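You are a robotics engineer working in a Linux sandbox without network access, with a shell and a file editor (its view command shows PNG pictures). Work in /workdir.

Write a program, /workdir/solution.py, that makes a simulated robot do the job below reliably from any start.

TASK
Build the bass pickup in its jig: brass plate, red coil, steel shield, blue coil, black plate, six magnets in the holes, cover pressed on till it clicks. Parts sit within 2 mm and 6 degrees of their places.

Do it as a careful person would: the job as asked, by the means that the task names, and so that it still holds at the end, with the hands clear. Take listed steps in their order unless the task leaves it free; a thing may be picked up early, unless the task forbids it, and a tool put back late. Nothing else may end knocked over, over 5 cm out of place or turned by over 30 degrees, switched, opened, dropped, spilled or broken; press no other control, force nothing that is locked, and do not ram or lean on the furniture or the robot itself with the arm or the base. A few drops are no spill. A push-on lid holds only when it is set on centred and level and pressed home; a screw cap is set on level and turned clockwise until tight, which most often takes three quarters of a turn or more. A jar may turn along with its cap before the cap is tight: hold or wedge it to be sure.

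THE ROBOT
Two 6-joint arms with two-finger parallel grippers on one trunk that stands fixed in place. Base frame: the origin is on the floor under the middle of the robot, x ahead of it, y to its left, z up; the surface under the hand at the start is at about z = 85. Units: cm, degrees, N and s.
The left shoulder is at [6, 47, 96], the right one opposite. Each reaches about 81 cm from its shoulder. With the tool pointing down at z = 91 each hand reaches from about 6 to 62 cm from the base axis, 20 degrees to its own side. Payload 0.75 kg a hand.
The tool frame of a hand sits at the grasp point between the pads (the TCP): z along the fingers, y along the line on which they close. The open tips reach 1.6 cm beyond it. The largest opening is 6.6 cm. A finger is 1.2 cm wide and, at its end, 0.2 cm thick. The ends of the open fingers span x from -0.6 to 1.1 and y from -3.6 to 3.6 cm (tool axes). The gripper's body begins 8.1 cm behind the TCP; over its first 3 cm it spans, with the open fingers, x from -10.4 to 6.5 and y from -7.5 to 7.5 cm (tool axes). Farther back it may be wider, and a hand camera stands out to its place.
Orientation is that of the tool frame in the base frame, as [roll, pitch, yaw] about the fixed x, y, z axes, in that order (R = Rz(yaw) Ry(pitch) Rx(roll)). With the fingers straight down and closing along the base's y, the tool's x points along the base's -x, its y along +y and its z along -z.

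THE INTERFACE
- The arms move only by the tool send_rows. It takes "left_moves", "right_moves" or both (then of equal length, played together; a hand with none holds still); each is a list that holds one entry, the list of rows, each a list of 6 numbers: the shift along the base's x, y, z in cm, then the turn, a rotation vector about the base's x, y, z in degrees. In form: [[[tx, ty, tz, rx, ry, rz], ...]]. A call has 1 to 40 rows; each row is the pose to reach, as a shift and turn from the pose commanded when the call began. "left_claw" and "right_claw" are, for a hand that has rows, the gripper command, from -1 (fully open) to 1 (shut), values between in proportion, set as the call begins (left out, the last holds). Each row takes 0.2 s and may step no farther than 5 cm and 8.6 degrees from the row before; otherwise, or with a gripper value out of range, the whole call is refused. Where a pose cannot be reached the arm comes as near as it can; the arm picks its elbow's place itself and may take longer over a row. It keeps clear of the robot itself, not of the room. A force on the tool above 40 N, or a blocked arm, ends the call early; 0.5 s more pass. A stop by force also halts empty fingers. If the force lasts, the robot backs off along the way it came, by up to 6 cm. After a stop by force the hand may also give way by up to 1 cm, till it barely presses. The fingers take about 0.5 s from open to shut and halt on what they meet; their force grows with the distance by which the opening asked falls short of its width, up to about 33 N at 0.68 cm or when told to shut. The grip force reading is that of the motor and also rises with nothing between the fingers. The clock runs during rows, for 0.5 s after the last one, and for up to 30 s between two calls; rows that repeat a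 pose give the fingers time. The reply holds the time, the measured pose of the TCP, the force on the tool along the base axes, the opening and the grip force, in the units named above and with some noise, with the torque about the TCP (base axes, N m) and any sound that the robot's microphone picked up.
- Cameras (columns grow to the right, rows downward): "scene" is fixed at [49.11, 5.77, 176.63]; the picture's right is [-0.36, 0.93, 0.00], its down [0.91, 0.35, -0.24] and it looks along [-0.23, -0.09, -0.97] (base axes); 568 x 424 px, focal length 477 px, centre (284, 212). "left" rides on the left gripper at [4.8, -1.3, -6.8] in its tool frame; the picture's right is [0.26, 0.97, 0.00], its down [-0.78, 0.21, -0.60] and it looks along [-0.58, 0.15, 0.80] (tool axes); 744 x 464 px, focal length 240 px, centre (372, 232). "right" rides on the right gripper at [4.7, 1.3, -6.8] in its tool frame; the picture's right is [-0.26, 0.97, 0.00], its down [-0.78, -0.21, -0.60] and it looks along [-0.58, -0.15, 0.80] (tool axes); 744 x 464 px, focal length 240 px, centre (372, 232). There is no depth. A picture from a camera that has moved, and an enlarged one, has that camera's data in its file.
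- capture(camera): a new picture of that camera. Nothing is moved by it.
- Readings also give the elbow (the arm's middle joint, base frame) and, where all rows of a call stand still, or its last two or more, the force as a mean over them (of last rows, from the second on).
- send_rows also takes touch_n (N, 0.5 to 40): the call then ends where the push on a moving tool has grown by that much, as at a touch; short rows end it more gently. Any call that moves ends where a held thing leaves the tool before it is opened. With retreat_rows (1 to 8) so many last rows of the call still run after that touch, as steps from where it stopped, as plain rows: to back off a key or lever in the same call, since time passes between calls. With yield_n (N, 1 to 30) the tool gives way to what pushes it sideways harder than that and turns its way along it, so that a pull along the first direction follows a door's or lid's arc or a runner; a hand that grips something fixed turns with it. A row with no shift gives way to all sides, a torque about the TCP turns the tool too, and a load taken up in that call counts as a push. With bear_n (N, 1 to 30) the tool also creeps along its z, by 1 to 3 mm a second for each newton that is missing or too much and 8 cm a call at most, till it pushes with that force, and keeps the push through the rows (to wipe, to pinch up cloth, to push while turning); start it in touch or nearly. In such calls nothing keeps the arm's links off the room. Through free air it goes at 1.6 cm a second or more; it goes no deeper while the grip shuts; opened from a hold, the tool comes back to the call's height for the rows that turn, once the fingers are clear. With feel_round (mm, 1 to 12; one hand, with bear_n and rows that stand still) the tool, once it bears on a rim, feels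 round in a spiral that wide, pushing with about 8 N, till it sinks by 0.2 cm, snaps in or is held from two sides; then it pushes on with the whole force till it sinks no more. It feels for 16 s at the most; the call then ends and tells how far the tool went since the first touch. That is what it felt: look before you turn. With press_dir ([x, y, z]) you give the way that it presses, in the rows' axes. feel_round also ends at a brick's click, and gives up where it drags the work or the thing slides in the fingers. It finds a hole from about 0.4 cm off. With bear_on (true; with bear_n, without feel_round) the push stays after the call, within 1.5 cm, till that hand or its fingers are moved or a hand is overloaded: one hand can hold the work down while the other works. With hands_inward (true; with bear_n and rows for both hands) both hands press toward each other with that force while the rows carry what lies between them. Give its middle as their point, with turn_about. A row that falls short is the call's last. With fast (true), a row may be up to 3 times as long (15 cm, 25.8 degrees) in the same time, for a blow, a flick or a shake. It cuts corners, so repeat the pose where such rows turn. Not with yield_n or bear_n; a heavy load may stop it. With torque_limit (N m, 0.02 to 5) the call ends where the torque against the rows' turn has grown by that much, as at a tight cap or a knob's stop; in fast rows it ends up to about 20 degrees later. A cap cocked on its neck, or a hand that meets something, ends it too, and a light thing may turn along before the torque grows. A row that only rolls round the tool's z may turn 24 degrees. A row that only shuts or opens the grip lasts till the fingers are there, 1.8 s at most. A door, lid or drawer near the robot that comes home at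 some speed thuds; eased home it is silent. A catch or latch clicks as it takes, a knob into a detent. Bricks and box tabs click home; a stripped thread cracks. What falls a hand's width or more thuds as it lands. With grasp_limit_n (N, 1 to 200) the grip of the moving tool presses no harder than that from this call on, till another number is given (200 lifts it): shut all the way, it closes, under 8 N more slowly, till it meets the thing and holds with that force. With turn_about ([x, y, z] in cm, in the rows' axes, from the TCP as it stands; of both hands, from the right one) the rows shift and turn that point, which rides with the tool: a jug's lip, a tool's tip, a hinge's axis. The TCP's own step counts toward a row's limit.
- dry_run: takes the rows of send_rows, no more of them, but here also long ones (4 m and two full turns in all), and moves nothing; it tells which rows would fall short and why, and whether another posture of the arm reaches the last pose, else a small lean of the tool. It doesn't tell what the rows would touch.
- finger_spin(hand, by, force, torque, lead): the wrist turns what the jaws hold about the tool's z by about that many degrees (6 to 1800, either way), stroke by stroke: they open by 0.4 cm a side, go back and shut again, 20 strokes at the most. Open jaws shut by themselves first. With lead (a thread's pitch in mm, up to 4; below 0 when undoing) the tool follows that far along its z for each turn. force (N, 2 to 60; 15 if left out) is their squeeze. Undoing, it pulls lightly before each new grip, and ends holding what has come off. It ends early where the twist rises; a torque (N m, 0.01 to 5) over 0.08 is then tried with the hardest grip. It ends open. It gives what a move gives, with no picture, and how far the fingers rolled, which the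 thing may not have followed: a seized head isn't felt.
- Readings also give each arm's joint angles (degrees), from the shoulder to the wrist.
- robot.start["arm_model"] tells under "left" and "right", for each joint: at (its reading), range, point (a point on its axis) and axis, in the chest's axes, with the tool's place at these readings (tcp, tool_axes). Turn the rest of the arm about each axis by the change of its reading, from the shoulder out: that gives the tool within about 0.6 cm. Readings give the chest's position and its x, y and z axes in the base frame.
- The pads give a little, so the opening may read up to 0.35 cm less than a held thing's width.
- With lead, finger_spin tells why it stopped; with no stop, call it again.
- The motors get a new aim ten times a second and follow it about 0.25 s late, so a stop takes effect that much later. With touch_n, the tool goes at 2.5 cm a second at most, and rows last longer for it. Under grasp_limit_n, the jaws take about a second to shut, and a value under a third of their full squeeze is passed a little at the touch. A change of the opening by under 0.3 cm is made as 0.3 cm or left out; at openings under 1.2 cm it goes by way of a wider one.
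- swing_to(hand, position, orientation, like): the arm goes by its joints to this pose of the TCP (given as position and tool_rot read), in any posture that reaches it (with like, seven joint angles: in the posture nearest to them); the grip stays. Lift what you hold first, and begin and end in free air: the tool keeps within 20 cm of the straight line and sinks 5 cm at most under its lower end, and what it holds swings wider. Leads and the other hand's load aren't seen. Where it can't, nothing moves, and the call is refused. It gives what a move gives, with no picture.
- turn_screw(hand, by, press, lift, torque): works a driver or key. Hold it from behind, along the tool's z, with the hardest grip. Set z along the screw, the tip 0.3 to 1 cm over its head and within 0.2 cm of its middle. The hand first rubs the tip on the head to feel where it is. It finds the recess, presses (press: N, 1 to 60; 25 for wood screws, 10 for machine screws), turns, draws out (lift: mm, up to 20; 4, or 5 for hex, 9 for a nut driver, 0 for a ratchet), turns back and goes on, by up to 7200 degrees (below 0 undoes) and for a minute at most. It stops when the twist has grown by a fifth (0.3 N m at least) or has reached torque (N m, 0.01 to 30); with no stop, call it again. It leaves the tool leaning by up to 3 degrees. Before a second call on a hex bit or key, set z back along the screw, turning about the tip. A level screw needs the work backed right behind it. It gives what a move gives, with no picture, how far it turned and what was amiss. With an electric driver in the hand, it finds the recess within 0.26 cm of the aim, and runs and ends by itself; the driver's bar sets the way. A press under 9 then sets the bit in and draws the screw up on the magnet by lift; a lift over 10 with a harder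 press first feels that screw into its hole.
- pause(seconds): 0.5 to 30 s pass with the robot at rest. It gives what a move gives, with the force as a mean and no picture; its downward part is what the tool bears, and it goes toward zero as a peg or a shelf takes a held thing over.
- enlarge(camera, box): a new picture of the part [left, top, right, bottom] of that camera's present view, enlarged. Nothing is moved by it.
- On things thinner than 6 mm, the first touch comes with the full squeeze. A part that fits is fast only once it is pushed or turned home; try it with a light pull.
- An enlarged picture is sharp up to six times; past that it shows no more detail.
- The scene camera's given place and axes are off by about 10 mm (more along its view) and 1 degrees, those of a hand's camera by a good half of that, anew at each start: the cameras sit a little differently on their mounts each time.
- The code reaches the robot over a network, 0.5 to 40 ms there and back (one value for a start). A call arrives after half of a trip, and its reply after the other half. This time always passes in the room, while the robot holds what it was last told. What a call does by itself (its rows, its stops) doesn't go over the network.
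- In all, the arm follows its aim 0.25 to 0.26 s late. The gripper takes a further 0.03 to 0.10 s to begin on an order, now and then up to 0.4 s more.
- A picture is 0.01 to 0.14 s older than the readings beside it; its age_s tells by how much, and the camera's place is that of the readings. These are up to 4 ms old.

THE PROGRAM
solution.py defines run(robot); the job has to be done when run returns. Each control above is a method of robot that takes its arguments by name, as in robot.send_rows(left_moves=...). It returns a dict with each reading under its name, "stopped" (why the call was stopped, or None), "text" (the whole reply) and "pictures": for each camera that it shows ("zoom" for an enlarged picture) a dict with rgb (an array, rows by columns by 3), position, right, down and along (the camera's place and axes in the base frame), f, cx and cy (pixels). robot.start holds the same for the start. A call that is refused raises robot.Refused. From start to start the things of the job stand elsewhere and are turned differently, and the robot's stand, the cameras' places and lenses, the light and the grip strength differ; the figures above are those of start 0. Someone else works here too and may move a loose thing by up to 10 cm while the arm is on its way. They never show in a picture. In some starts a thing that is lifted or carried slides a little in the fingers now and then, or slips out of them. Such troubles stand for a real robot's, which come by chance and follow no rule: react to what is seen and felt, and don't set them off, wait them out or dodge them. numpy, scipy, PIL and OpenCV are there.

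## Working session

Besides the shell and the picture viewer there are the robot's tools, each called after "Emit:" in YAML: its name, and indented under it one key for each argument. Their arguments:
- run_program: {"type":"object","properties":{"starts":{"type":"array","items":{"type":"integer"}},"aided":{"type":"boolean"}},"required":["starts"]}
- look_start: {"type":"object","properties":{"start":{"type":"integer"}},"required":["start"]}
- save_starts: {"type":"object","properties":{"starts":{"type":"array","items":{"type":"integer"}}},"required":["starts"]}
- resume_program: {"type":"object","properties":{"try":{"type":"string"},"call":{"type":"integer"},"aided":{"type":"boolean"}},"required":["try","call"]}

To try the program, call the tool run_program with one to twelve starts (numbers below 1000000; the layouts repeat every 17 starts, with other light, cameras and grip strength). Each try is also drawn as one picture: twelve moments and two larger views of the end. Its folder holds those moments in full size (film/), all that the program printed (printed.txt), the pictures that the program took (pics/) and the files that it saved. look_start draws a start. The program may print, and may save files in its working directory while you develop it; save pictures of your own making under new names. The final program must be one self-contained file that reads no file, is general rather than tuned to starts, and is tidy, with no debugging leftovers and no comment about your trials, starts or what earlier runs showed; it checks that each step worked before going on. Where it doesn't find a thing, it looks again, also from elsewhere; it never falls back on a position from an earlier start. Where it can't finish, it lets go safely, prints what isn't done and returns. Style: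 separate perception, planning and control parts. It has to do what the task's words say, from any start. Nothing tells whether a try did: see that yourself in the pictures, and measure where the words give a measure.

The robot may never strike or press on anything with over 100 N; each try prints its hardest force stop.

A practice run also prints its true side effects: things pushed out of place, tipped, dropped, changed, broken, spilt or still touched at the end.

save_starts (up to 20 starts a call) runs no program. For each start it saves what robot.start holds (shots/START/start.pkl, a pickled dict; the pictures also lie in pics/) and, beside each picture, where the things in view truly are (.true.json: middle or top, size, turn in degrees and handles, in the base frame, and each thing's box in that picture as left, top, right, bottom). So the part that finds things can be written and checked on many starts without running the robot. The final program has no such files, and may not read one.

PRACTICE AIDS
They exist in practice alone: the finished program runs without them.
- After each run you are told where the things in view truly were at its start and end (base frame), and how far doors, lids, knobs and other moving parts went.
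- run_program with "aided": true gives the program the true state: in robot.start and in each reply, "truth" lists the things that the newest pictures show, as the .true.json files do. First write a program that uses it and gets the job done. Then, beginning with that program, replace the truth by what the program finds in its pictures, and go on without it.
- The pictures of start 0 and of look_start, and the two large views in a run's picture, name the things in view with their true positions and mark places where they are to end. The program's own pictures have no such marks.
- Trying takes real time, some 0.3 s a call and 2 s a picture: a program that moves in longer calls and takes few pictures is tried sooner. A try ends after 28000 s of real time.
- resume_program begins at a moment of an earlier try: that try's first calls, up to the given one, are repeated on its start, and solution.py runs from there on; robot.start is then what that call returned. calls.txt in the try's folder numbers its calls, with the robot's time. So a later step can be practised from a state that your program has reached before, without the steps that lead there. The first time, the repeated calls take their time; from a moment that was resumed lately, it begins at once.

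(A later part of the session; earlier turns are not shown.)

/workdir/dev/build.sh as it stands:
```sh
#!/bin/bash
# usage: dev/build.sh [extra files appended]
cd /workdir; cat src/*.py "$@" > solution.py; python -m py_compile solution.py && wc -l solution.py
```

```bash
cd /workdir && sed -n '/DROP brass/,/DROP red/p' runs/038_start172/trace.txt | grep -v "^  settle" | cut -c1-210 | head -120
```

```text
DROP brass plate 0.8853128209899612 [34.11  6.82 92.72] [([34.3, 6.3, 86.9], [85.0, 88.7], -90.0, 15)]
## Trying again, as dropped brass plate.
== survey c46 t=103
  L10 c50 l ok=1 d=[ 0.05 -0.03  0.03 -0.05 -0.02  0.01] jig:598/76 bla:275/8 bra:306/38 mag:132/59
  L11 c52 l ok=1 d=[ 0.03  0.06 -0.01 -0.17  0.21 -0.07] jig:592/81 bla:320/6 bra:459/28
  L12 c55 r ok=1 d=[-0.03  0.01 -0.02 -0.08 -0.03 -0.04] jig:525/88 bla:382/8 bra:399/45
  L13 c57 r ok=1 d=[ 0.06  0.    0.01  0.05  0.1  -0.  ] jig:527/91 bla:472/10 bra:586/26 mag:107/49
  L14 c59 r ok=1 d=[-0.02 -0.03  0.    0.01  0.    0.01] bla:407/12
  L15 c61 r ok=1 d=[ 0.04  0.04  0.01 -0.03  0.07 -0.03] jig:640/88
  L16 c63 r ok=1 d=[ 0.01 -0.01 -0.   -0.14  0.14 -0.01] bla:637/20 bra:282/22
  L17 c66 l ok=1 d=[ 0.02  0.04 -0.08 -0.24 -0.12 -0.1 ] jig:184/83 bla:365/7 bra:533/25
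  L18 c68 l ok=1 d=[ 0.06 -0.01  0.06  0.07 -0.01  0.04] jig:553/74 bra:148/53 mag:113/59
  L19 c70 l ok=1 d=[ 0.02  0.05 -0.06 -0.22  0.18 -0.01] jig:144/95 bla:595/19 bra:583/26
== hunt   c70 t=197
  L20 c72 l ok=1 d=[ 0.05  0.06  0.01 -0.02  0.32 -0.01] jig:486/82 bla:265/19 bra:641/29
== hunt   c72 t=231
  L21 c75 r ok=1 d=[ 0.01  0.05 -0.03  0.06 -0.07  0.04] jig:706/85 bla:527/14
  unproven [] views 12
  stock jig[28.9  4.3 85. ] cov[41.1 19.2 86.3] blu[42.2 12.7 86.3] red[40.9 -6.6 86.3] bla[28.7 -0.1 86.6] ste[ 40.9 -12.9  86.3] mag[ 27.4 -12.9  85. ] bra[34.1  6.6 85.4] [np.float64(0.57), np.float64(2.03)]
== drag_clear brass plate c75 t=266
== press     c76 t=277
  shut: opening 0.00 force 26.1
  L22 c78 l ok=1 d=[ 0.03  0.06 -0.02 -0.08  0.4  -0.11] jig:462/78
  !! c81 5 None 
  !! c82 5 None 
## Trying again, as the brass plate first had to be drawn out from beside the jig.
== survey c85 t=301
  L23 c89 l ok=1 d=[ 0.06  0.01 -0.01 -0.28 -0.01 -0.09] jig:462/89 cov:172/22 bra:134/18 mag:106/55
  L24 c91 l ok=1 d=[-0.    0.   -0.   -0.08  0.15 -0.13] jig:533/92 cov:193/24 bra:236/11
  L25 c94 r ok=1 d=[ 0.    0.01  0.03 -0.05  0.07 -0.12] jig:486/94 cov:231/17
  L26 c96 r ok=1 d=[-0.01 -0.02 -0.02  0.04  0.05  0.01] jig:458/99 mag:116/58 mag:107/53
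  L27 c98 r ok=1 d=[ 0.   -0.04 -0.01 -0.08  0.03 -0.07] 
  L28 c100 r ok=1 d=[0.03 0.05 0.03 0.08 0.11 0.  ] jig:592/92
  L29 c102 r ok=1 d=[-0.02 -0.05 -0.01 -0.05  0.09  0.05] cov:246/19 bra:144/13
  L30 c105 l ok=1 d=[ 0.03 -0.   -0.02 -0.01 -0.19 -0.12] jig:198/90 cov:351/19 bra:267/21
  L31 c107 l ok=1 d=[ 0.02 -0.02  0.06 -0.09 -0.03  0.06] jig:482/88
  L32 c109 l ok=1 d=[-0.04 -0.02 -0.04 -0.09  0.06 -0.03] jig:166/95 bra:134/10
== hunt   c109 t=390
  L33 c111 l ok=1 d=[0.04 0.01 0.03 0.21 0.65 0.1 ] jig:339/77 bra:392/15
  unproven [] views 11
  stock jig[28.9  4.3 85. ] cov[41.7 22.1 86. ] blu[42.3 12.7 86.3] red[40.9 -6.6 86.3] bla[28.7 -0.2 86.6] ste[ 40.9 -12.8  86.3] mag[ 27.4 -12.9  85. ] bra[33.8 19.  85.5] [np.float64(0.68), np.float64(2.01)]
  grip room 1.6 back 1.5 hind 0.00 lean 12 [33.8  19.01 85.52] [([34.0, 18.7, 86.8], -88.0, 12)]
== take brass plate left tilt 0 c111 t=424
  L34 c113 l ok=1 d=[ 0.03 -0.02  0.02  0.05  0.11 -0.03] jig:314/75 bra:675/76 moved [0.   0.   0.02 0.03 0.27 0.02]
  L35 c116 l ok=1 d=[-0.01  0.03  0.02  0.16  0.16  0.01] jig:255/82 bra:944/71 moved [-0.    0.   -0.   -0.04 -0.06  0.1 ]
  closer brass plate 944/71 [0. 0. 0. 0. 0. 0.]
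  sink 0.8 n=0 [-0.01  0.1   0.18 -0.68 -0.54  0.07] 
  sink 0.2 n=2 [-0.03  0.04  0.04 -0.12 -0.07  0.2 ] 
  sink 0.15 n=0 [-0.03  0.04  0.04 -0.12 -0.07  0.2 ] 
  shut: opening 3.35 force 32.8
== insert   c122 t=447
  L36 c124 l ok=1 d=[ 0.01  0.   -0.02 -0.24  0.08 -0.01] jig:287/81 held 973/65 [ 0.05  0.05  0.15 -0.06  0.68 -0.12]
  L37 c126 l ok=1 d=[ 0.02  0.01 -0.02 -0.02  0.02 -0.02] jig:259/91 held 971/66 [-0.01  0.01  0.01 -0.01  0.01 -0.01]
  L38 c129 l ok=1 d=[-0.01  0.01  0.   -0.04  0.06  0.01] jig:488/90 held 971/62 [ 0.   -0.    0.   -0.02 -0.03 -0.01]
  sink n=6 [-0.05  0.04 -0.08  0.78  0.64  0.14] B
  L39 c137 l ok=1 d=[-0.02 -0.02  0.02  0.01  0.03 -0.02] jig:545/92 held 989/62 [-0.01  0.01 -0.02 -0.25 -1.01 -0.11]
== wiggle  c137 t=465
  sink n=5 [ 0.01  0.14 -0.08  2.47  1.18  0.21] B
  L40 c144 l ok=1 d=[-0.01  0.01  0.    0.   -0.02 -0.04] jig:499/94 held 1007/65 [-0.01 -0.   -0.11  1.23 -0.19 -0.02]
=> enter [ 0.51 -0.1 ] 
  L41 c147 l ok=1 d=[ 0.05  0.01  0.01 -0.01  0.06  0.02] jig:517/84 held 1004/67 [-0.03 -0.03 -0.13 -0.77 -3.36  0.43]
  L42 c151 l ok=1 d=[-0.02 -0.01 -0.01 -0.06  0.11  0.04] jig:479/85 held 994/61 [ 0.    0.    0.    0.04 -0.02  0.01]
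  sink n=4 [-0.01  0.02 -0.16  0.63  0.18  0.06] B
  L43 c161 l ok=1 d=[-0.01  0.01  0.01  0.01  0.02 -0.03] jig:555/92 held 1016/61 [-0.01  0.01 -0.04 -0.34 -2.2  -0.04]
== wiggle  c161 t=492
  sink n=3 [-0.05  0.07 -0.18  3.5   1.    0.35] B
  L44 c166 l ok=1 d=[-0.01 -0.01  0.   -0.02  0.04 -0.01] jig:560/93 held 1004/62 [ 0.01 -0.   -0.03  0.23  0.81 -0.06]
=> enter [ 0.53 -0.09] 
  L45 c170 l ok=1 d=[ 0.04 -0.03  0.01 -0.02  0.    0.05] jig:344/84 held 1018/62 [-0.01 -0.06 -0.17  0.3  -2.66  0.45]
  L46 c172 l ok=1 d=[-0.    0.02  0.01 -0.05  0.1   0.05] jig:329/93 held 1018/56 [ 0.    0.01  0.    0.04 -0.02 -0.04]
  L47 c177 l ok=1 d=[ 0.01  0.01  0.    0.01  0.07 -0.01] jig:578/79 held 1021/65 [ 0.    0.01  0.02  0.05 -0.02 -0.03]
  sink n=6 [-0.08  0.06 -0.13  0.51  0.52 -0.01] B
  L48 c187 l ok=1 d=[-0.02 -0.01  0.02 -0.07  0.11 -0.01] jig:595/90 held 1052/62 [ 0.01  0.01 -0.05  0.36 -2.11  0.05]
== wiggle  c187 t=525
  sink n=3 [-0.02  0.08 -0.15  3.1   0.36  0.  ] B
  L49 c192 l ok=1 d=[ 0.    0.02  0.   -0.02  0.02 -0.05] jig:593/90 held 1053/62 [ 0.01  0.01 -0.01 -0.01  0.07  0.07]
=> enter [ 0.52 -0.18] 
  L50 c195 l ok=1 d=[ 0.04  0.03  0.01  0.01 -0.02  0.1 ] jig:517/79 held 1067/58 [ 0.02  0.01 -0.09  0.17 -3.1  -0.01]
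  L51 c198 l ok=1 d=[ 0.    0.01  0.01 -0.07  0.02 -0.  ] jig:586/83 held 1067/62 [-0.01 -0.01 -0.02 -0.22 -0.05  0.05]
  sink n=2 [-0.04 -0.02  0.01 -0.35 -0.1   0.05] 
  L52 c203 l ok=1 d=[-0.01 -0.01  0.03  0.    0.05 -0.04] jig:625/86 held 1100/60 [ 0.02 -0.02 -0.12  0.1  -3.05  0.1 ]
== wiggle  c203 t=546
  sink n=3 [ 0.09  0.   -0.17  3.85  0.17  0.79] B
  L53 c208 l ok=1 d=[-0.    0.   -0.02 -0.02  0.06 -0.02] jig:595/88 ste:155/44 held 1104/65 [-0.01 -0.02 -0.04  0.16  1.83 -0.09]
=> enter [ 0.42 -0.05] 
  L54 c212 l ok=1 d=[ 0.02 -0.    0.03 -0.01  0.02  0.11] jig:416/90 mag:101/21 held 1080/67 [-0.03  0.    0.1   0.02  0.61  0.43]
  L55 c214 l ok=1 d=[ 0.02  0.03  0.02 -0.01 -0.02  0.04] jig:332/94 held 1100/60 [-0.03  0.03 -0.29 -2.53 -0.93 -0.09]
  L56 c217 l ok=1 d=[-0.01 -0.01 -0.   -0.05  0.03 -0.06] jig:548/85 ste:112/44 held 1096/59 [ 0.01  0.01 -0.07  0.69  0.3  -0.38]
  sink n=8 [-0.02  0.02 -0.03  1.    0.18 -0.37] B
  L57 c231 l ok=1 d=[-0.04 -0.01  0.   -0.02  0.13 -0.04] jig:633/87 ste:112/42 held 1094/62 [ 0.03 -0.03  0.28  0.97 -1.27  0.02]
=> enter [ 0.04 -0.49] 
  sink n=6 [-0.01 -0.02 -0.04  1.79 -1.12 -0.51] 
  L58 c239 l ok=1 d=[ 0.01  0.01 -0.   -0.02  0.08  0.02] jig:687/86 bra:1137/62 moved [ 0.    0.04  0.36 -1.34 -2.06  0.51]
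  closer brass plate 1137/62 [0. 0. 0. 0. 0. 0.]
=> inspect False [ 0.    0.04  0.36 -1.34 -2.06  0.51]
  L59 c243 l ok=1 d=[ 0.04  0.05 -0.02 -0.07  0.05 -0.08] jig:694/94 bra:707/61 moved [-0.01  0.05  0.34 -1.02 -1.59  0.52]
  closer brass plate 707/61 [0. 0. 0. 0. 0. 0.]
=> inspect False [-0.01  0.05  0.34 -1.02 -1.59  0.52]
  L60 c245 l ok=1 d=[ 0.01 -0.03 -0.    0.08 -0.01  0.02] jig:659/84 bra:523/54 moved [-0.09  0.01  0.07 -0.77 -0.59  0.22]
  closer brass plate 523/54 [0. 0. 0. 0. 0. 0.]
=> inspect True [-0.1   0.04  0.   -0.   -0.    0.2 ]
  grip room 1.6 back 1.5 hind 0.00 lean 0 [40.95 -6.54 86.3 ] [([41.8, -6.7, 86.8], 0.0, 0)]
== take red coil right tilt 2 c246 t=604
  L61 c248 r ok=1 d=[-0.   -0.03 -0.04  0.11 -0.04  0.01] red:1800/82 moved [ 0.   -0.02  0.    0.    0.   -0.02]
  L62 c251 r ok=1 d=[ 0.02 -0.   -0.02 -0.   -0.05  0.02] red:1905/86 moved [-0.   -0.01  0.    0.    0.   -0.01]
  sink 0.8 n=2 [ 0.03  0.03  0.19  0.39  0.01 -0.31] 
  sink 0.2 n=2 [ 0.04  0.03  0.14  0.45 -0.06 -0.32] 
  sink 0.15 n=0 [-0.02 -0.01 -0.01  0.58 -0.28 -0.31] 
  shut: opening 2.60 force 32.8
== insert   c259 t=621
  shut: opening 0.00 force 26.0
DROP red coil 0.44229574524761023 [37.78 -2.82 92.85] [([38.6, -3.0, 86.7], [85.5, 88.0], 40.0, 8)]
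```

```bash
cd /workdir && for d in runs/038_*; do echo "#### $d"; grep -E "^DROP|^FAILED|== drag_clear|grip room" $d/trace.txt | cut -c1-170 | awk '/^DROP/{last=$0; shown=0; next} /drag_clear/{if(!shown)print last; shown=1; print; nx=1; next} nx{print; nx=0}'; done
```

```text
#### runs/038_start128
DROP steel shield 0.8067683099115144 [40.34  4.23 92.06] [([40.3, 3.4, 85.4], [85.0, 85.9], 89.0, 15)]
== drag_clear steel shield c222 t=442
  grip room 1.6 back 1.5 hind 0.00 lean 0 [37.63 25.1  85.  ] [([37.6, 23.8, 85.1], 82.0, 0)]
#### runs/038_start129
DROP brass plate 0.9823344966978398 [43.6  -3.73 92.8 ] [([44.5, -4.3, 86.7], [85.0, 88.4], 91.0, 8)]
== drag_clear brass plate c50 t=107
  grip room 1.6 back 1.5 hind 0.00 lean 0 [42.83 14.06 86.3 ] [([43.4, 15.0, 86.4], 94.0, 0)]
DROP steel shield 0.9317923664108443 [44.25 -4.85 92.36] [([44.5, -6.0, 85.1], [85.0, 85.2], 91.0, 0)]
== drag_clear steel shield c229 t=430
  grip room 1.6 back 1.5 hind 0.00 lean 0 [43.38 14.04 85.  ] [([43.3, 13.7, 85.1], 98.0, 0)]
DROP blue coil 0.9192469974547977 [44.49  2.51 93.16] [([44.8, 2.5, 85.6], [85.0, 86.2], -87.0, 1)]
== drag_clear blue coil c321 t=699
  grip room 1.6 back 1.5 hind 0.00 lean 4 [42.94 14.62 84.92] [([42.8, 13.9, 85.7], -82.0, 2)]
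#### runs/038_start130
#### runs/038_start131
DROP steel shield 0.7227978744325095 [34.75  1.05 92.14] [([35.0, 2.3, 85.8], [85.0, 86.6], 75.0, 15)]
== drag_clear steel shield c270 t=583
  grip room 0.8 back 3.0 hind 0.00 lean 0 [32.83  1.7  85.  ] [([34.2, 2.5, 85.1], 90.0, 0)]
#### runs/038_start132
DROP steel shield 0.833889054958084 [40.73 -7.19 92.31] [([40.4, -6.2, 85.5], [85.0, 85.9], 76.0, 8)]
== drag_clear steel shield c203 t=367
== drag_clear steel shield c241 t=545
  grip room 1.6 back 1.5 hind 0.00 lean 0 [38.13 12.68 85.  ] [([37.9, 13.7, 85.1], 102.0, 0)]
#### runs/038_start135
#### runs/038_start172
DROP brass plate 0.8853128209899612 [34.11  6.82 92.72] [([34.3, 6.3, 86.9], [85.0, 88.7], -90.0, 15)]
== drag_clear brass plate c75 t=266
  grip room 1.6 back 1.5 hind 0.00 lean 12 [33.8  19.01 85.52] [([34.0, 18.7, 86.8], -88.0, 12)]
DROP steel shield 0.692776606054177 [35.57 -2.89 92.34] [([35.7, -3.1, 87.4], [87.2, 87.6], 63.0, 1)]
== drag_clear steel shield c771 t=1419
  grip room 1.6 back 1.5 hind 0.00 lean 4 [33.82 18.66 86.27] [([34.8, 18.6, 85.6], 82.0, 13)]
#### runs/038_start178
DROP brass plate 0.9039811940573714 [39.48  9.13 92.91] [([39.9, 11.5, 86.8], [85.0, 88.7], -87.0, 11)]
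== drag_clear brass plate c50 t=103
  grip room 0.8 back 1.5 hind 0.00 lean 6 [38.74 21.42 85.37] [([38.7, 23.4, 86.7], -84.0, 7)]
DROP blue coil 0.9151211866685434 [39.39  9.92 93.05] [([39.3, 12.7, 85.5], [85.0, 86.0], -90.0, 0)]
== drag_clear blue coil c275 t=558
  grip room 1.6 back 1.5 hind 0.00 lean 0 [36.74 21.81 85.  ] [([36.9, 23.9, 85.5], -88.0, 0)]
```

```bash
cd /workdir && head -32 runs/038_start172/trace.txt | grep -v "^  settle" | cut -c1-200; cat dev/multi.py | head -20; cat dev/tru.py | head -20
```

```text
['stopped', 'text', 'taken', 'truth', 'pictures']
== survey c12 t=13
  L1 c15 l ok=1 d=[-1.25 -0.85  0.37 -1.79 -3.1  -4.87] jig:734/92 mag:120/31 mag:105/54
  L2 c17 l ok=1 d=[ 0.    0.04  0.01 -0.03  0.04 -0.05] jig:603/92
  L3 c20 r ok=1 d=[-0.69  0.02 -0.05 -1.51  0.24 -0.55] jig:752/93
  L4 c22 r ok=1 d=[ 0.02 -0.06 -0.    0.01  0.01  0.09] jig:522/98 mag:105/55
  L5 c24 r ok=1 d=[-0.02 -0.09  0.01  0.05 -0.    0.  ] 
  L6 c26 r ok=1 d=[ 0.02  0.06 -0.   -0.07  0.15  0.02] jig:682/91
  L7 c28 r ok=1 d=[-0.01  0.    0.   -0.11  0.06 -0.03] 
  unproven [] views 7
  stock jig[28.9  4.3 85. ] cov[41.1 19.3 86.3] blu[41.1 12.6 86.3] red[40.9 -6.6 86.3] bra[41.   6.2 86.3] bla[41.  -0.4 86.3] ste[ 40.9 -12.8  86.3] mag[ 27.4 -13.   85. ] [np.float64(0.29), np.floa
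  grip room 1.6 back 1.5 hind 0.00 lean 0 [41.    6.23 86.3 ] [([41.7, 6.0, 87.7], 0.0, 0)]
== take brass plate left tilt 0 c29 t=75
  L8 c31 l ok=1 d=[-0.01  0.02 -0.01 -0.11 -0.03 -0.09] jig:148/98 bra:736/76 moved [ 0.02 -0.01 -0.   -0.   -0.   -0.12]
  L9 c34 l ok=1 d=[-0.02 -0.01 -0.03 -0.02  0.06 -0.  ] bra:936/66 moved [ 0.   -0.   -0.    0.   -0.   -0.02]
  closer brass plate 936/66 [0. 0. 0. 0. 0. 0.]
  sink 0.8 n=0 [-0.07 -0.01  0.08  0.04  0.16  0.39] 
  sink 0.2 n=2 [ 0.03 -0.05  0.13  0.03  0.06  0.41] 
  sink 0.15 n=0 [ 0.03 -0.04 -0.02 -0.33 -0.15  0.39] 
  shut: opening 3.35 force 33.4
== insert   c40 t=93
  shut: opening 0.00 force 25.3
DROP brass plate 0.8853128209899612 [34.11  6.82 92.72] [([34.3, 6.3, 86.9], [85.0, 88.7], -90.0, 15)]
## Trying again, as dropped brass plate.
== survey c46 t=103
  L10 c50 l ok=1 d=[ 0.05 -0.03  0.03 -0.05 -0.02  0.01] jig:598/76 bla:275/8 bra:306/38 mag:132/59
  L11 c52 l ok=1 d=[ 0.03  0.06 -0.01 -0.17  0.21 -0.07] jig:592/81 bla:320/6 bra:459/28
  L12 c55 r ok=1 d=[-0.03  0.01 -0.02 -0.08 -0.03 -0.04] jig:525/88 bla:382/8 bra:399/45
  L13 c57 r ok=1 d=[ 0.06  0.    0.01  0.05  0.1  -0.  ] jig:527/91 bla:472/10 bra:586/26 mag:107/49
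# multi.py run:n run:n ... : overlay pictures from several runs
import sys;A=sys.argv[1:];sys.argv=sys.argv[:1]
exec(open('dev/show.py').read())
ims=[]
for a in A:
    d,n=a.split(':');L,v=load('runs/'+d,n);cam=L['tool']@L['mount']
    for h in finger_hulls(L['opening']):v.blank(h,L['mount'])
    W=[Thing(x,f) for x,f in L['post']]
    im=draw(v,cam,[W[i] for i in L['focus']],W,s=1)[:330,100:660].copy();cv2.putText(im,a,(4,16),0,.6,(255,255,0),2);ims.append(im)
save(ims,'dev/a.png',3)
# tru.py rundir name: truth of a thing at each look when it changes
import sys,pickle,glob
last=None
for f in sorted(glob.glob(sys.argv[1]+'/look*.pkl')):
    L=pickle.load(open(f,'rb'))
    r=[(t['centre'],t['yaw']) for t in (L['truth'] or []) if sys.argv[2] in t['name']]
    if r and r!=last:print(L['n'],r);last=r
```

```bash
cd /workdir && python dev/tru.py runs/038_start172 "black plate" | head; python dev/multi.py 038_start172:9 038_start172:10 038_start172:58 038_start129:51 038_start129:47 038_start129:49
```

```text
1 [([41.7, -0.6, 86.4], 0.0)]
10 [([29.4, -0.5, 86.7], 159.0)]
40 [([29.3, -0.6, 86.7], 159.0)]
41 [([29.4, -0.4, 86.7], 159.0)]
43 [([29.3, -0.3, 86.7], 159.0)]
44 [([29.3, -0.4, 86.7], 159.0)]
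45 [([29.3, -0.3, 86.7], 159.0)]
48 [([29.4, -0.5, 86.7], 159.0)]
49 [([29.3, -0.5, 86.7], 159.0)]
50 [([29.3, -0.4, 86.7], 159.0)]
```

View /workdir/dev/a.png

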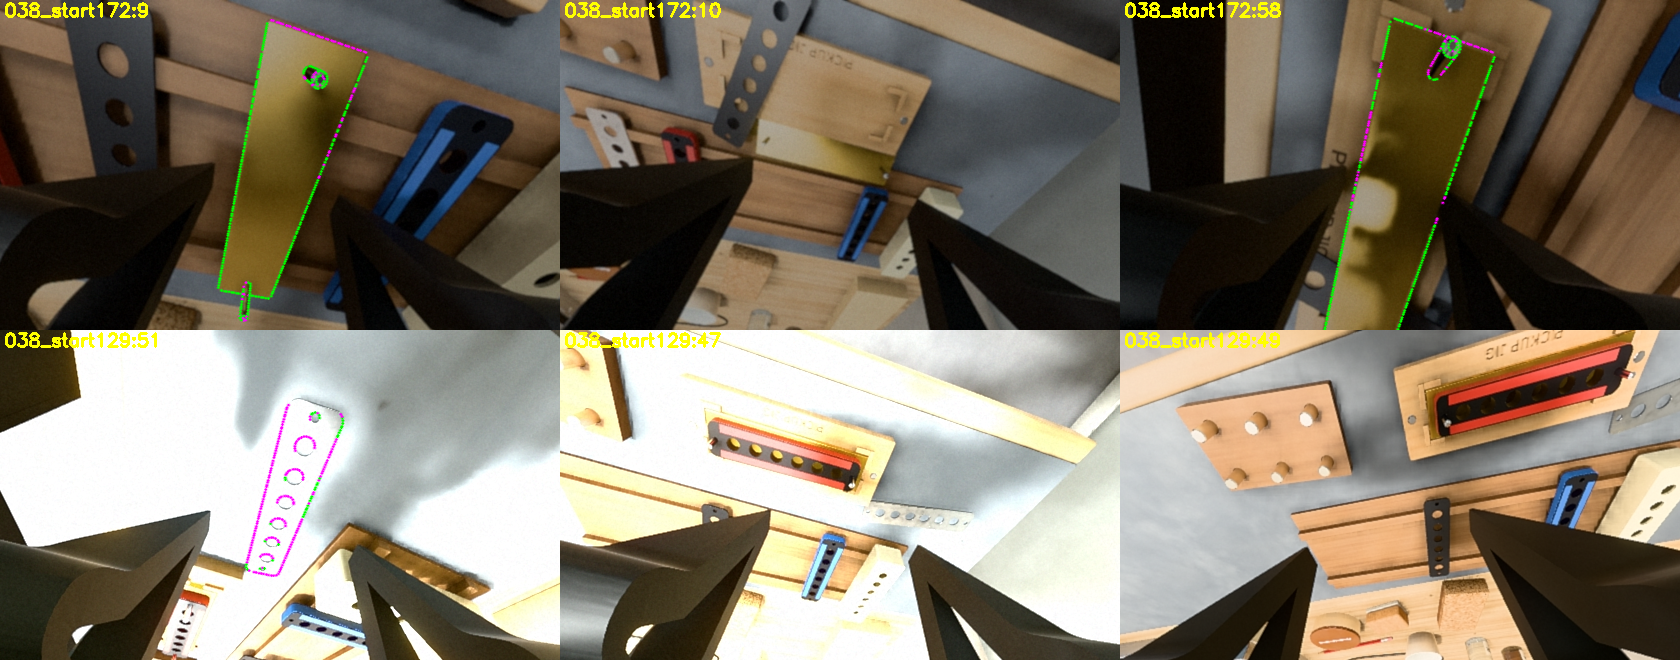

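```bash
cd /workdir && sed -i 's/\btrials\b/guesses/g' src/c_vision.py && dev/build.sh && python dev/unused.py && grep -n -i -E "truth|debug|pickle|open\(|TODO|start [0-9]|trial" solution.py; cp solution.py dev/final_039.py
```

```text
1976 solution.py
unused def run 1969
max line 119
[]
```

Emit:
run_program:
  starts: [180,181,182,183,184,185,186,187,188,189,190,191]

```text
start 180: the program ran to its end; ended at 559 s after 419 calls; force stops 0; side effects: none; picture: runs/039_start180/film.png
truly, at the start (base frame, cm): brass plate middle [53.0, -1.3, 87.7], turned -3.0 degrees; red coil middle [52.4, -14.1, 86.8], turned -3.0 degrees; steel shield middle [52.1, -20.3, 86.4], turned -3.0 degrees; blue coil middle [53.3, 5.1, 86.8], turned -3.0 degrees; black plate middle [52.7, -7.9, 86.4], turned -3.0 degrees; pole magnet middle [37.2, -16.0, 86.9], turned -96.0 degrees; pole magnet middle [36.8, -20.0, 86.9], turned -96.0 degrees; pole magnet middle [36.3, -24.0, 86.9], turned -96.0 degrees; pole magnet middle [41.0, -16.5, 86.9], turned -96.0 degrees; pole magnet middle [40.5, -20.4, 86.9], turned -96.0 degrees; pole magnet middle [40.1, -24.4, 86.9], turned -96.0 degrees; pickup cover middle [53.6, 11.7, 87.6], turned -3.0 degrees; magnet rack middle [38.7, -20.2, 85.7], turned -96.0 degrees; pickup parts rack middle [52.8, -4.5, 85.6], turned -93.0 degrees; felt buffing block middle [68.0, -18.0, 86.5], turned -78.0 degrees
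truly, at the end (base frame, cm): brass plate middle [39.6, -1.0, 87.8], turned 90.0 degrees; black plate middle [39.6, -0.9, 89.2], turned 90.0 degrees; pole magnet middle [39.6, 3.3, 88.3], turned -81.0 degrees; pole magnet middle [39.6, -0.1, 88.3], turned -85.0 degrees; pole magnet middle [39.6, -3.5, 88.3], turned -78.0 degrees; pole magnet middle [39.6, 1.6, 88.3], turned -81.0 degrees; pole magnet middle [39.6, -1.8, 88.3], turned -79.0 degrees; pole magnet middle [39.6, -5.2, 88.3], turned -77.0 degrees; pickup cover middle [39.6, -1.0, 88.3], turned -90.0 degrees; magnet rack middle [38.5, -20.4, 85.7], turned -96.0 degrees
The pickup is built.

start 181: the program ran to its end; ended at 558 s after 420 calls; force stops 0; side effects: none; picture: runs/039_start181/film.png
truly, at the start (base frame, cm): brass plate middle [42.2, 9.7, 87.7], turned 2.0 degrees; red coil middle [42.6, -3.1, 86.8], turned 2.0 degrees; steel shield middle [42.8, -9.3, 86.4], turned 2.0 degrees; blue coil middle [42.0, 16.1, 86.8], turned 2.0 degrees; black plate middle [42.4, 3.1, 86.4], turned 2.0 degrees; pole magnet middle [26.6, -4.5, 86.9], turned -87.0 degrees; pole magnet middle [26.8, -8.5, 86.9], turned -87.0 degrees; pole magnet middle [27.1, -12.5, 86.9], turned -87.0 degrees; pole magnet middle [30.4, -4.3, 86.9], turned -87.0 degrees; pole magnet middle [30.6, -8.3, 86.9], turned -87.0 degrees; pole magnet middle [30.8, -12.3, 86.9], turned -87.0 degrees; pickup cover middle [41.8, 22.7, 87.6], turned 2.0 degrees; pickup parts rack middle [42.3, 6.5, 85.6], turned -88.0 degrees; magnet rack middle [28.7, -8.4, 85.7], turned -87.0 degrees; sanding block middle [58.0, 4.0, 86.5], turned -10.0 degrees; felt buffing block middle [58.0, -8.0, 86.5], turned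 -78.0 degrees
truly, at the end (base frame, cm): brass plate middle [29.6, 9.0, 87.8], turned -90.0 degrees; black plate middle [29.6, 9.0, 89.2], turned -90.0 degrees; pole magnet middle [29.7, 11.5, 88.3], turned -73.0 degrees; pole magnet middle [29.7, 8.1, 88.3], turned -92.0 degrees; pole magnet middle [29.6, 4.7, 88.3], turned -76.0 degrees; pole magnet middle [29.6, 13.2, 88.3], turned -81.0 degrees; pole magnet middle [29.6, 9.8, 88.3], turned -80.0 degrees; pole magnet middle [29.6, 6.4, 88.3], turned -72.0 degrees; pickup cover middle [29.6, 9.0, 88.3], turned -90.0 degrees; magnet rack middle [28.7, -8.3, 85.7], turned -87.0 degrees; pickup parts rack middle [42.3, 6.5, 85.6], turned -88.0 degrees
The pickup is built.

start 182: the program ran to its end; ended at 621 s after 462 calls; force stops 0; side effects: none; picture: runs/039_start182/film.png
truly, at the start (base frame, cm): brass plate middle [42.1, 8.4, 87.7], turned -1.0 degrees; red coil middle [41.9, -4.4, 86.8], turned -1.0 degrees; steel shield middle [41.8, -10.6, 86.4], turned -1.0 degrees; blue coil middle [42.1, 14.8, 86.8], turned -1.0 degrees; black plate middle [42.0, 1.8, 86.4], turned -1.0 degrees; pole magnet middle [25.3, -7.0, 86.9], turned -88.0 degrees; pole magnet middle [25.4, -11.0, 86.9], turned -88.0 degrees; pole magnet middle [25.6, -15.0, 86.9], turned -88.0 degrees; pole magnet middle [29.1, -6.9, 86.9], turned -88.0 degrees; pole magnet middle [29.2, -10.9, 86.9], turned -88.0 degrees; pole magnet middle [29.4, -14.9, 86.9], turned -88.0 degrees; pickup cover middle [42.2, 21.4, 87.6], turned -1.0 degrees; magnet rack middle [27.3, -10.9, 85.7], turned -88.0 degrees; pickup parts rack middle [42.0, 5.2, 85.6], turned -91.0 degrees; felt buffing block middle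 [58.0, -8.0, 86.5], turned -78.0 degrees; wax tin lid middle [60.0, -18.0, 87.9], turned -90.0 degrees
truly, at the end (base frame, cm): brass plate middle [29.6, 9.0, 87.8], turned -90.0 degrees; black plate middle [29.6, 9.0, 89.2], turned -90.0 degrees; pole magnet middle [29.6, 11.5, 88.3], turned -76.0 degrees; pole magnet middle [29.6, 8.1, 88.3], turned -84.0 degrees; pole magnet middle [29.6, 4.7, 88.3], turned -80.0 degrees; pole magnet middle [29.6, 13.2, 88.3], turned -84.0 degrees; pole magnet middle [29.6, 9.8, 88.3], turned -79.0 degrees; pole magnet middle [29.6, 6.4, 88.3], turned -73.0 degrees; pickup cover middle [29.6, 9.0, 88.3], turned -90.0 degrees; magnet rack middle [27.1, -11.1, 85.7], turned -87.0 degrees; wax tin lid middle [60.0, -18.0, 87.9], turned -90.0 degrees; wax tin middle [60.0, -18.0, 86.4], turned -90.0 degrees; pickup parts rack middle [42.0, 5.2, 85.6], turned -91.0 degrees
Trying again, as the right hand was stopped: stopped in row 6 (right hand): the held thing left the tool; the commanded pose is now the measured one.
The pickup is built.

start 183: the program ran to its end; ended at 533 s after 398 calls; force stops 0; side effects: none; picture: runs/039_start183/film.png
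truly, at the start (base frame, cm): brass plate middle [48.3, 1.6, 87.7], turned 0.0 degrees; red coil middle [48.2, -11.2, 86.8], turned 0.0 degrees; steel shield middle [48.2, -17.4, 86.4], turned 0.0 degrees; blue coil middle [48.3, 8.0, 86.8], turned 0.0 degrees; black plate middle [48.3, -5.0, 86.4], turned 0.0 degrees; pole magnet middle [33.1, -18.0, 86.9], turned -104.0 degrees; pole magnet middle [32.1, -21.9, 86.9], turned -104.0 degrees; pole magnet middle [31.1, -25.8, 86.9], turned -104.0 degrees; pole magnet middle [36.8, -19.0, 86.9], turned -104.0 degrees; pole magnet middle [35.8, -22.8, 86.9], turned -104.0 degrees; pole magnet middle [34.8, -26.7, 86.9], turned -104.0 degrees; pickup cover middle [48.3, 14.6, 87.6], turned 0.0 degrees; magnet rack middle [33.9, -22.4, 85.7], turned -104.0 degrees; pickup parts rack middle [48.3, -1.6, 85.6], turned -90.0 degrees; felt buffing block middle [63.0, -18.0, 86.5], turned -78.0 degrees; wax tin lid middle [65.0, -28.0, 87.9], turned -90.0 degrees
truly, at the end (base frame, cm): brass plate middle [34.6, -1.0, 87.8], turned -90.0 degrees; black plate middle [34.6, -1.0, 89.2], turned 90.0 degrees; pole magnet middle [34.6, 3.3, 88.3], turned -87.0 degrees; pole magnet middle [34.6, -0.1, 88.3], turned -62.0 degrees; pole magnet middle [34.6, -3.5, 88.3], turned -86.0 degrees; pole magnet middle [34.6, 1.6, 88.3], turned -91.0 degrees; pole magnet middle [34.6, -1.8, 88.3], turned -82.0 degrees; pole magnet middle [34.6, -5.2, 88.3], turned -91.0 degrees; pickup cover middle [34.6, -1.0, 88.3], turned -90.0 degrees; magnet rack middle [33.5, -22.9, 85.7], turned -104.0 degrees; wax tin lid middle [65.0, -28.0, 87.9], turned -90.0 degrees
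The pickup is built.

start 184: the program ran to its end; ended at 614 s after 479 calls; force stops 0; side effects: none; picture: runs/039_start184/film.png
truly, at the start (base frame, cm): brass plate middle [53.2, 5.2, 87.7], turned 0.0 degrees; red coil middle [53.2, -7.6, 86.8], turned 0.0 degrees; steel shield middle [53.2, -13.8, 86.4], turned 0.0 degrees; blue coil middle [53.2, 11.6, 86.8], turned 0.0 degrees; black plate middle [53.2, -1.4, 86.4], turned 0.0 degrees; pole magnet middle [37.4, -11.5, 86.9], turned -101.0 degrees; pole magnet middle [36.6, -15.5, 86.9], turned -101.0 degrees; pole magnet middle [35.8, -19.4, 86.9], turned -101.0 degrees; pole magnet middle [41.1, -12.3, 86.9], turned -101.0 degrees; pole magnet middle [40.4, -16.2, 86.9], turned -101.0 degrees; pole magnet middle [39.6, -20.1, 86.9], turned -101.0 degrees; pickup cover middle [53.2, 18.2, 87.6], turned 0.0 degrees; magnet rack middle [38.5, -15.8, 85.7], turned -101.0 degrees; pickup parts rack middle [53.2, 2.0, 85.6], turned -90.0 degrees; felt buffing block middle [68.0, -13.0, 86.5], turned -78.0 degrees; wax tin lid middle [70.0, -23.0, 87.9], turned -90.0 degrees
truly, at the end (base frame, cm): brass plate middle [39.6, 4.0, 87.8], turned -90.0 degrees; black plate middle [39.6, 3.9, 89.2], turned 90.0 degrees; pole magnet middle [39.6, 8.2, 88.3], turned -100.0 degrees; pole magnet middle [39.6, 4.8, 88.3], turned -84.0 degrees; pole magnet middle [39.7, 1.4, 88.3], turned -85.0 degrees; pole magnet middle [39.7, 6.5, 88.3], turned -86.0 degrees; pole magnet middle [39.6, 3.1, 88.3], turned -86.0 degrees; pole magnet middle [39.6, -0.3, 88.3], turned -74.0 degrees; pickup cover middle [39.6, 4.0, 88.3], turned -89.0 degrees; magnet rack middle [38.3, -16.1,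 85.7], turned -101.0 degrees
Trying again, as the right hand was stopped: stopped in row 6 (right hand): the held thing left the tool; the commanded pose is now the measured one.
The pickup is built.

start 185: the program ran to its end; ended at 560 s after 435 calls; force stops 0; side effects: none; picture: runs/039_start185/film.png
truly, at the start (base frame, cm): brass plate middle [42.3, 12.4, 87.7], turned 1.0 degrees; red coil middle [42.6, -0.4, 86.8], turned 1.0 degrees; steel shield middle [42.8, -6.6, 86.4], turned 1.0 degrees; blue coil middle [42.1, 18.8, 86.8], turned 1.0 degrees; black plate middle [42.5, 5.8, 86.4], turned 1.0 degrees; pole magnet middle [26.1, -5.7, 86.9], turned -94.0 degrees; pole magnet middle [25.9, -9.7, 86.9], turned -94.0 degrees; pole magnet middle [25.6, -13.7, 86.9], turned -94.0 degrees; pole magnet middle [29.9, -6.0, 86.9], turned -94.0 degrees; pole magnet middle [29.7, -10.0, 86.9], turned -94.0 degrees; pole magnet middle [29.4, -14.0, 86.9], turned -94.0 degrees; pickup cover middle [42.0, 25.4, 87.6], turned 1.0 degrees; magnet rack middle [27.8, -9.9, 85.7], turned -94.0 degrees; pickup parts rack middle [42.4, 9.2, 85.6], turned -89.0 degrees; felt buffing block middle [58.0, -8.0, 86.5], turned -78.0 degrees; sanding block middle [58.0, 4.0, 86.5], turned -10.0 degrees
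truly, at the end (base frame, cm): brass plate middle [29.6, 9.0, 87.8], turned -90.0 degrees; black plate middle [29.6, 9.0, 89.2], turned -90.0 degrees; pole magnet middle [29.7, 13.2, 88.3], turned -79.0 degrees; pole magnet middle [29.7, 9.8, 88.3], turned -78.0 degrees; pole magnet middle [29.7, 6.4, 88.3], turned -83.0 degrees; pole magnet middle [29.6, 11.5, 88.3], turned -84.0 degrees; pole magnet middle [29.6, 8.1, 88.3], turned -86.0 degrees; pole magnet middle [29.7, 4.7, 88.3], turned -87.0 degrees; pickup cover middle [29.6, 9.0, 88.3], turned -90.0 degrees; magnet rack middle [27.7, -10.1, 85.7], turned -95.0 degrees; pickup parts rack middle [42.4, 9.2, 85.6], turned -88.0 degrees
The pickup is built.

start 186: the program ran to its end; ended at 539 s after 401 calls; force stops 0; side effects: none; picture: runs/039_start186/film.png
truly, at the start (base frame, cm): brass plate middle [47.9, 2.8, 87.7], turned 2.0 degrees; red coil middle [48.3, -10.0, 86.8], turned 2.0 degrees; steel shield middle [48.5, -16.2, 86.4], turned 2.0 degrees; blue coil middle [47.7, 9.2, 86.8], turned 2.0 degrees; black plate middle [48.1, -3.8, 86.4], turned 2.0 degrees; pole magnet middle [32.5, -11.4, 86.9], turned -89.0 degrees; pole magnet middle [32.6, -15.4, 86.9], turned -89.0 degrees; pole magnet middle [32.7, -19.4, 86.9], turned -89.0 degrees; pole magnet middle [36.3, -11.3, 86.9], turned -89.0 degrees; pole magnet middle [36.4, -15.3, 86.9], turned -89.0 degrees; pole magnet middle [36.5, -19.3, 86.9], turned -89.0 degrees; pickup cover middle [47.5, 15.8, 87.6], turned 2.0 degrees; magnet rack middle [34.5, -15.3, 85.7], turned -89.0 degrees; pickup parts rack middle [48.0, -0.4, 85.6], turned -88.0 degrees; felt buffing block middle [63.0, -13.0, 86.5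], turned -78.0 degrees; wax tin lid middle [65.0, -23.0, 87.9], turned -90.0 degrees
truly, at the end (base frame, cm): black plate middle [34.6, 3.9, 89.2], turned 90.0 degrees; pole magnet middle [34.6, 8.2, 88.3], turned -71.0 degrees; pole magnet middle [34.6, 3.1, 88.3], turned -76.0 degrees; pole magnet middle [34.6, -0.3, 88.3], turned -75.0 degrees; pole magnet middle [34.6, 6.5, 88.3], turned -71.0 degrees; pole magnet middle [34.6, 4.8, 88.3], turned -77.0 degrees; pole magnet middle [34.6, 1.4, 88.3], turned -68.0 degrees; pickup cover middle [34.6, 4.0, 88.3], turned -90.0 degrees; magnet rack middle [34.5, -15.4, 85.7], turned -89.0 degrees
The pickup is built.

start 187: the program ran to its end; ended at 536 s after 401 calls; force stops 0; side effects: none; picture: runs/039_start187/film.png
truly, at the start (base frame, cm): brass plate middle [48.1, 5.5, 87.7], turned 1.0 degrees; red coil middle [48.2, -7.3, 86.8], turned 1.0 degrees; steel shield middle [48.3, -13.5, 86.4], turned 1.0 degrees; blue coil middle [48.1, 11.9, 86.8], turned 1.0 degrees; black plate middle [48.2, -1.1, 86.4], turned 1.0 degrees; pole magnet middle [33.2, -12.6, 86.9], turned -90.0 degrees; pole magnet middle [33.2, -16.6, 86.9], turned -90.0 degrees; pole magnet middle [33.2, -20.6, 86.9], turned -90.0 degrees; pole magnet middle [37.0, -12.6, 86.9], turned -90.0 degrees; pole magnet middle [37.0, -16.6, 86.9], turned -90.0 degrees; pole magnet middle [37.0, -20.6, 86.9], turned -90.0 degrees; pickup cover middle [48.0, 18.5, 87.6], turned 1.0 degrees; magnet rack middle [35.1, -16.6, 85.7], turned -90.0 degrees; pickup parts rack middle [48.1, 2.3, 85.6], turned -89.0 degrees; felt buffing block middle [63.0, -13.0, 86.5], turned -78.0 degrees; sanding block middle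 [63.0, -1.0, 86.5], turned -10.0 degrees
truly, at the end (base frame, cm): brass plate middle [34.6, 4.0, 87.8], turned -90.0 degrees; black plate middle [34.6, 4.0, 89.2], turned 90.0 degrees; pole magnet middle [34.6, 6.5, 88.3], turned -82.0 degrees; pole magnet middle [34.6, 4.8, 88.3], turned -70.0 degrees; pole magnet middle [34.7, -0.3, 88.3], turned -73.0 degrees; pole magnet middle [34.6, 8.2, 88.3], turned -70.0 degrees; pole magnet middle [34.6, 3.1, 88.3], turned -71.0 degrees; pole magnet middle [34.6, 1.4, 88.3], turned -72.0 degrees; pickup cover middle [34.6, 4.0, 88.3], turned -90.0 degrees; magnet rack middle [34.8, -16.9, 85.7], turned -90.0 degrees
The pickup is built.

start 188: the program ran to its end; ended at 569 s after 424 calls; force stops 0; side effects: none; picture: runs/039_start188/film.png
truly, at the start (base frame, cm): brass plate middle [47.8, 1.3, 87.7], turned -2.0 degrees; red coil middle [47.4, -11.5, 86.8], turned -2.0 degrees; steel shield middle [47.1, -17.7, 86.4], turned -2.0 degrees; blue coil middle [48.1, 7.7, 86.8], turned -2.0 degrees; black plate middle [47.6, -5.3, 86.4], turned -2.0 degrees; pole magnet middle [31.3, -19.0, 86.9], turned -80.0 degrees; pole magnet middle [31.9, -23.0, 86.9], turned -80.0 degrees; pole magnet middle [32.6, -26.9, 86.9], turned -80.0 degrees; pole magnet middle [35.0, -18.4, 86.9], turned -80.0 degrees; pole magnet middle [35.7, -22.3, 86.9], turned -80.0 degrees; pole magnet middle [36.3, -26.3, 86.9], turned -80.0 degrees; pickup cover middle [48.3, 14.3, 87.6], turned -2.0 degrees; magnet rack middle [33.8, -22.7, 85.7], turned -80.0 degrees; pickup parts rack middle [47.7, -1.9, 85.6], turned -92.0 degrees; felt buffing block middle [63.0, -23.0, 86.5], turned -78.0 degrees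; wax tin lid middle [65.0, -33.0, 87.9], turned -90.0 degrees
truly, at the end (base frame, cm): brass plate middle [34.6, -6.0, 87.8], turned -90.0 degrees; black plate middle [34.6, -6.0, 89.2], turned 90.0 degrees; pole magnet middle [34.6, -3.4, 88.3], turned -67.0 degrees; pole magnet middle [34.6, -6.8, 88.3], turned -67.0 degrees; pole magnet middle [34.6, -10.2, 88.3], turned -67.0 degrees; pole magnet middle [34.6, -1.7, 88.3], turned -67.0 degrees; pole magnet middle [34.6, -5.1, 88.3], turned -63.0 degrees; pole magnet middle [34.6, -8.5, 88.3], turned -62.0 degrees; pickup cover middle [34.6, -6.0, 88.3], turned -90.0 degrees; magnet rack middle [33.4, -23.0, 85.7], turned -79.0 degrees; wax tin lid middle [65.0, -33.0, 87.9], turned -90.0 degrees; wax tin middle [65.0, -33.0, 86.4], turned -90.0 degrees; felt buffing block middle [63.0, -23.0, 86.5], turned -78.0 degrees
The pickup is built.

start 189: the program ran to its end; ended at 544 s after 408 calls; force stops 0; side effects: none; picture: runs/039_start189/film.png
truly, at the start (base frame, cm): brass plate middle [41.7, 6.0, 87.7], turned 0.0 degrees; red coil middle [41.7, -6.8, 86.8], turned 0.0 degrees; steel shield middle [41.7, -13.0, 86.4], turned 0.0 degrees; blue coil middle [41.6, 12.4, 86.8], turned 0.0 degrees; black plate middle [41.7, -0.6, 86.4], turned 0.0 degrees; pole magnet middle [26.6, -9.2, 86.9], turned -93.0 degrees; pole magnet middle [26.4, -13.2, 86.9], turned -93.0 degrees; pole magnet middle [26.2, -17.2, 86.9], turned -93.0 degrees; pole magnet middle [30.4, -9.4, 86.9], turned -93.0 degrees; pole magnet middle [30.2, -13.4, 86.9], turned -93.0 degrees; pole magnet middle [30.0, -17.4, 86.9], turned -93.0 degrees; pickup cover middle [41.6, 19.0, 87.6],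 turned 0.0 degrees; magnet rack middle [28.3, -13.3, 85.7], turned -93.0 degrees; pickup parts rack middle [41.7, 2.8, 85.6], turned -90.0 degrees; felt buffing block middle [58.0, -13.0, 86.5], turned -78.0 degrees; sanding block middle [58.0, -1.0, 86.5], turned -10.0 degrees
truly, at the end (base frame, cm): brass plate middle [29.6, 4.0, 87.8], turned -90.0 degrees; black plate middle [29.6, 4.0, 89.2], turned 90.0 degrees; pole magnet middle [29.6, 8.2, 88.3], turned -86.0 degrees; pole magnet middle [29.6, 4.8, 88.3], turned -86.0 degrees; pole magnet middle [29.6, 1.4, 88.3], turned -79.0 degrees; pole magnet middle [29.6, 6.5, 88.3], turned -80.0 degrees; pole magnet middle [29.6, 3.1, 88.3], turned -80.0 degrees; pole magnet middle [29.6, -0.3, 88.3], turned -65.0 degrees; pickup cover middle [29.6, 4.0, 88.3], turned -90.0 degrees; magnet rack middle [28.0, -13.7, 85.7], turned -92.0 degrees; wax tin lid middle [60.0, -23.0, 87.9], turned -90.0 degrees; wax tin middle [60.0, -23.0, 86.4], turned -90.0 degrees
The pickup is built.

start 190: the program ran to its end; ended at 606 s after 446 calls; force stops 0; side effects: none; picture: runs/039_start190/film.png
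truly, at the start (base frame, cm): brass plate middle [47.4, 5.8, 87.7], turned 1.0 degrees; red coil middle [47.6, -7.0, 86.8], turned 1.0 degrees; steel shield middle [47.7, -13.2, 86.4], turned 1.0 degrees; blue coil middle [47.4, 12.2, 86.8], turned 1.0 degrees; black plate middle [47.5, -0.8, 86.4], turned 1.0 degrees; pole magnet middle [32.2, -9.9, 86.9], turned -81.0 degrees; pole magnet middle [32.8, -13.8, 86.9], turned -81.0 degrees; pole magnet middle [33.4, -17.8, 86.9], turned -81.0 degrees; pole magnet middle [36.0, -9.3, 86.9], turned -81.0 degrees; pole magnet middle [36.6, -13.3, 86.9], turned -81.0 degrees; pole magnet middle [37.2, -17.2, 86.9], turned -81.0 degrees; pickup cover middle [47.3, 18.8, 87.6], turned 1.0 degrees; magnet rack middle [34.7, -13.6, 85.7], turned -81.0 degrees; pickup parts rack middle [47.5, 2.6, 85.6], turned -89.0 degrees; sanding block middle [63.0, 4.0, 86.5], turned -10.0 degrees; felt buffing block middle [63.0, -8.0, 86.5], turned -78.0 degrees
truly, at the end (base frame, cm): black plate middle [34.6, 9.0, 89.2], turned 90.0 degrees; pole magnet middle [34.6, 11.5, 88.3], turned -65.0 degrees; pole magnet middle [34.6, 8.1, 88.3], turned -78.0 degrees; pole magnet middle [34.6, 4.7, 88.3], turned -62.0 degrees; pole magnet middle [34.6, 13.2, 88.3], turned -69.0 degrees; pole magnet middle [34.6, 9.8, 88.3], turned -66.0 degrees; pole magnet middle [34.6, 6.4, 88.3], turned -62.0 degrees; pickup cover middle [34.6, 9.0, 88.3], turned -90.0 degrees; magnet rack middle [34.4, -13.6, 85.7], turned -81.0 degrees
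The pickup is built.

start 191: the program ran to its end; ended at 530 s after 402 calls; force stops 0; side effects: none; picture: runs/039_start191/film.png
truly, at the start (base frame, cm): brass plate middle [47.5, 6.2, 87.7], turned -2.0 degrees; red coil middle [47.0, -6.5, 86.8], turned -2.0 degrees; steel shield middle [46.8, -12.7, 86.4], turned -2.0 degrees; blue coil middle [47.7, 12.6, 86.8], turned -2.0 degrees; black plate middle [47.2, -0.3, 86.4], turned -2.0 degrees; pole magnet middle [31.4, -19.5, 86.9], turned -94.0 degrees; pole magnet middle [31.2, -23.5, 86.9], turned -94.0 degrees; pole magnet middle [30.9, -27.5, 86.9], turned -94.0 degrees; pole magnet middle [35.2, -19.7, 86.9], turned -94.0 degrees; pole magnet middle [35.0, -23.7, 86.9], turned -94.0 degrees; pole magnet middle [34.7, -27.7, 86.9], turned -94.0 degrees; pickup cover middle [48.0, 19.2, 87.6], turned -2.0 degrees; magnet rack middle [33.1, -23.6, 85.7], turned -94.0 degrees; pickup parts rack middle [47.4, 3.1, 85.6], turned -92.0 degrees; felt buffing block middle [63.0, -18.0, 86.5], turned -78.0 degrees; sanding block middle [63.0, -6.0, 86.5], turned -10.0 degrees
truly, at the end (base frame, cm): brass plate middle [34.6, -1.0, 87.8], turned -90.0 degrees; black plate middle [34.6, -0.9, 89.2], turned -90.0 degrees; pole magnet middle [34.6, 3.3, 88.3], turned -78.0 degrees; pole magnet middle [34.6, -0.1, 88.3], turned -78.0 degrees; pole magnet middle [34.6, -3.5, 88.3], turned -76.0 degrees; pole magnet middle [34.6, 1.6, 88.3], turned -75.0 degrees; pole magnet middle [34.6, -1.8, 88.3], turned -75.0 degrees; pole magnet middle [34.6, -5.2, 88.3], turned -70.0 degrees; pickup cover middle [34.6, -1.0, 88.3], turned -90.0 degrees; magnet rack middle [33.0, -23.6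, 85.7], turned -93.0 degrees; wax tin lid middle [65.0, -28.0, 87.9], turned -90.0 degrees; wax tin middle [65.0, -28.0, 86.4], turned -90.0 degrees
The pickup is built.
```

```bash
cd /workdir && cmp solution.py dev/final_039.py && echo same; ls runs/039_start182 runs/039_start182/film; for s in 182 184; do echo "## $s"; grep -n -i -E "left the tool|thud|snap|click" runs/039_start$s/calls.txt | cut -c1-260; done; head -3 runs/039_start182/calls.txt | cut -c1-200
```

```text
same
runs/039_start182:
calls.txt
film
film.png
pics
printed.txt
solution.py

runs/039_start182/film:
00_0s.png
01_27s.png
02_68s.png
03_91s.png
04_118s.png
05_143s.png
06_201s.png
07_250s.png
08_314s.png
09_388s.png
10_534s.png
11_621s.png
## 182
## 184
1 1.9 s send_rows
2 2.0 s capture
3 3.6 s send_rows
```

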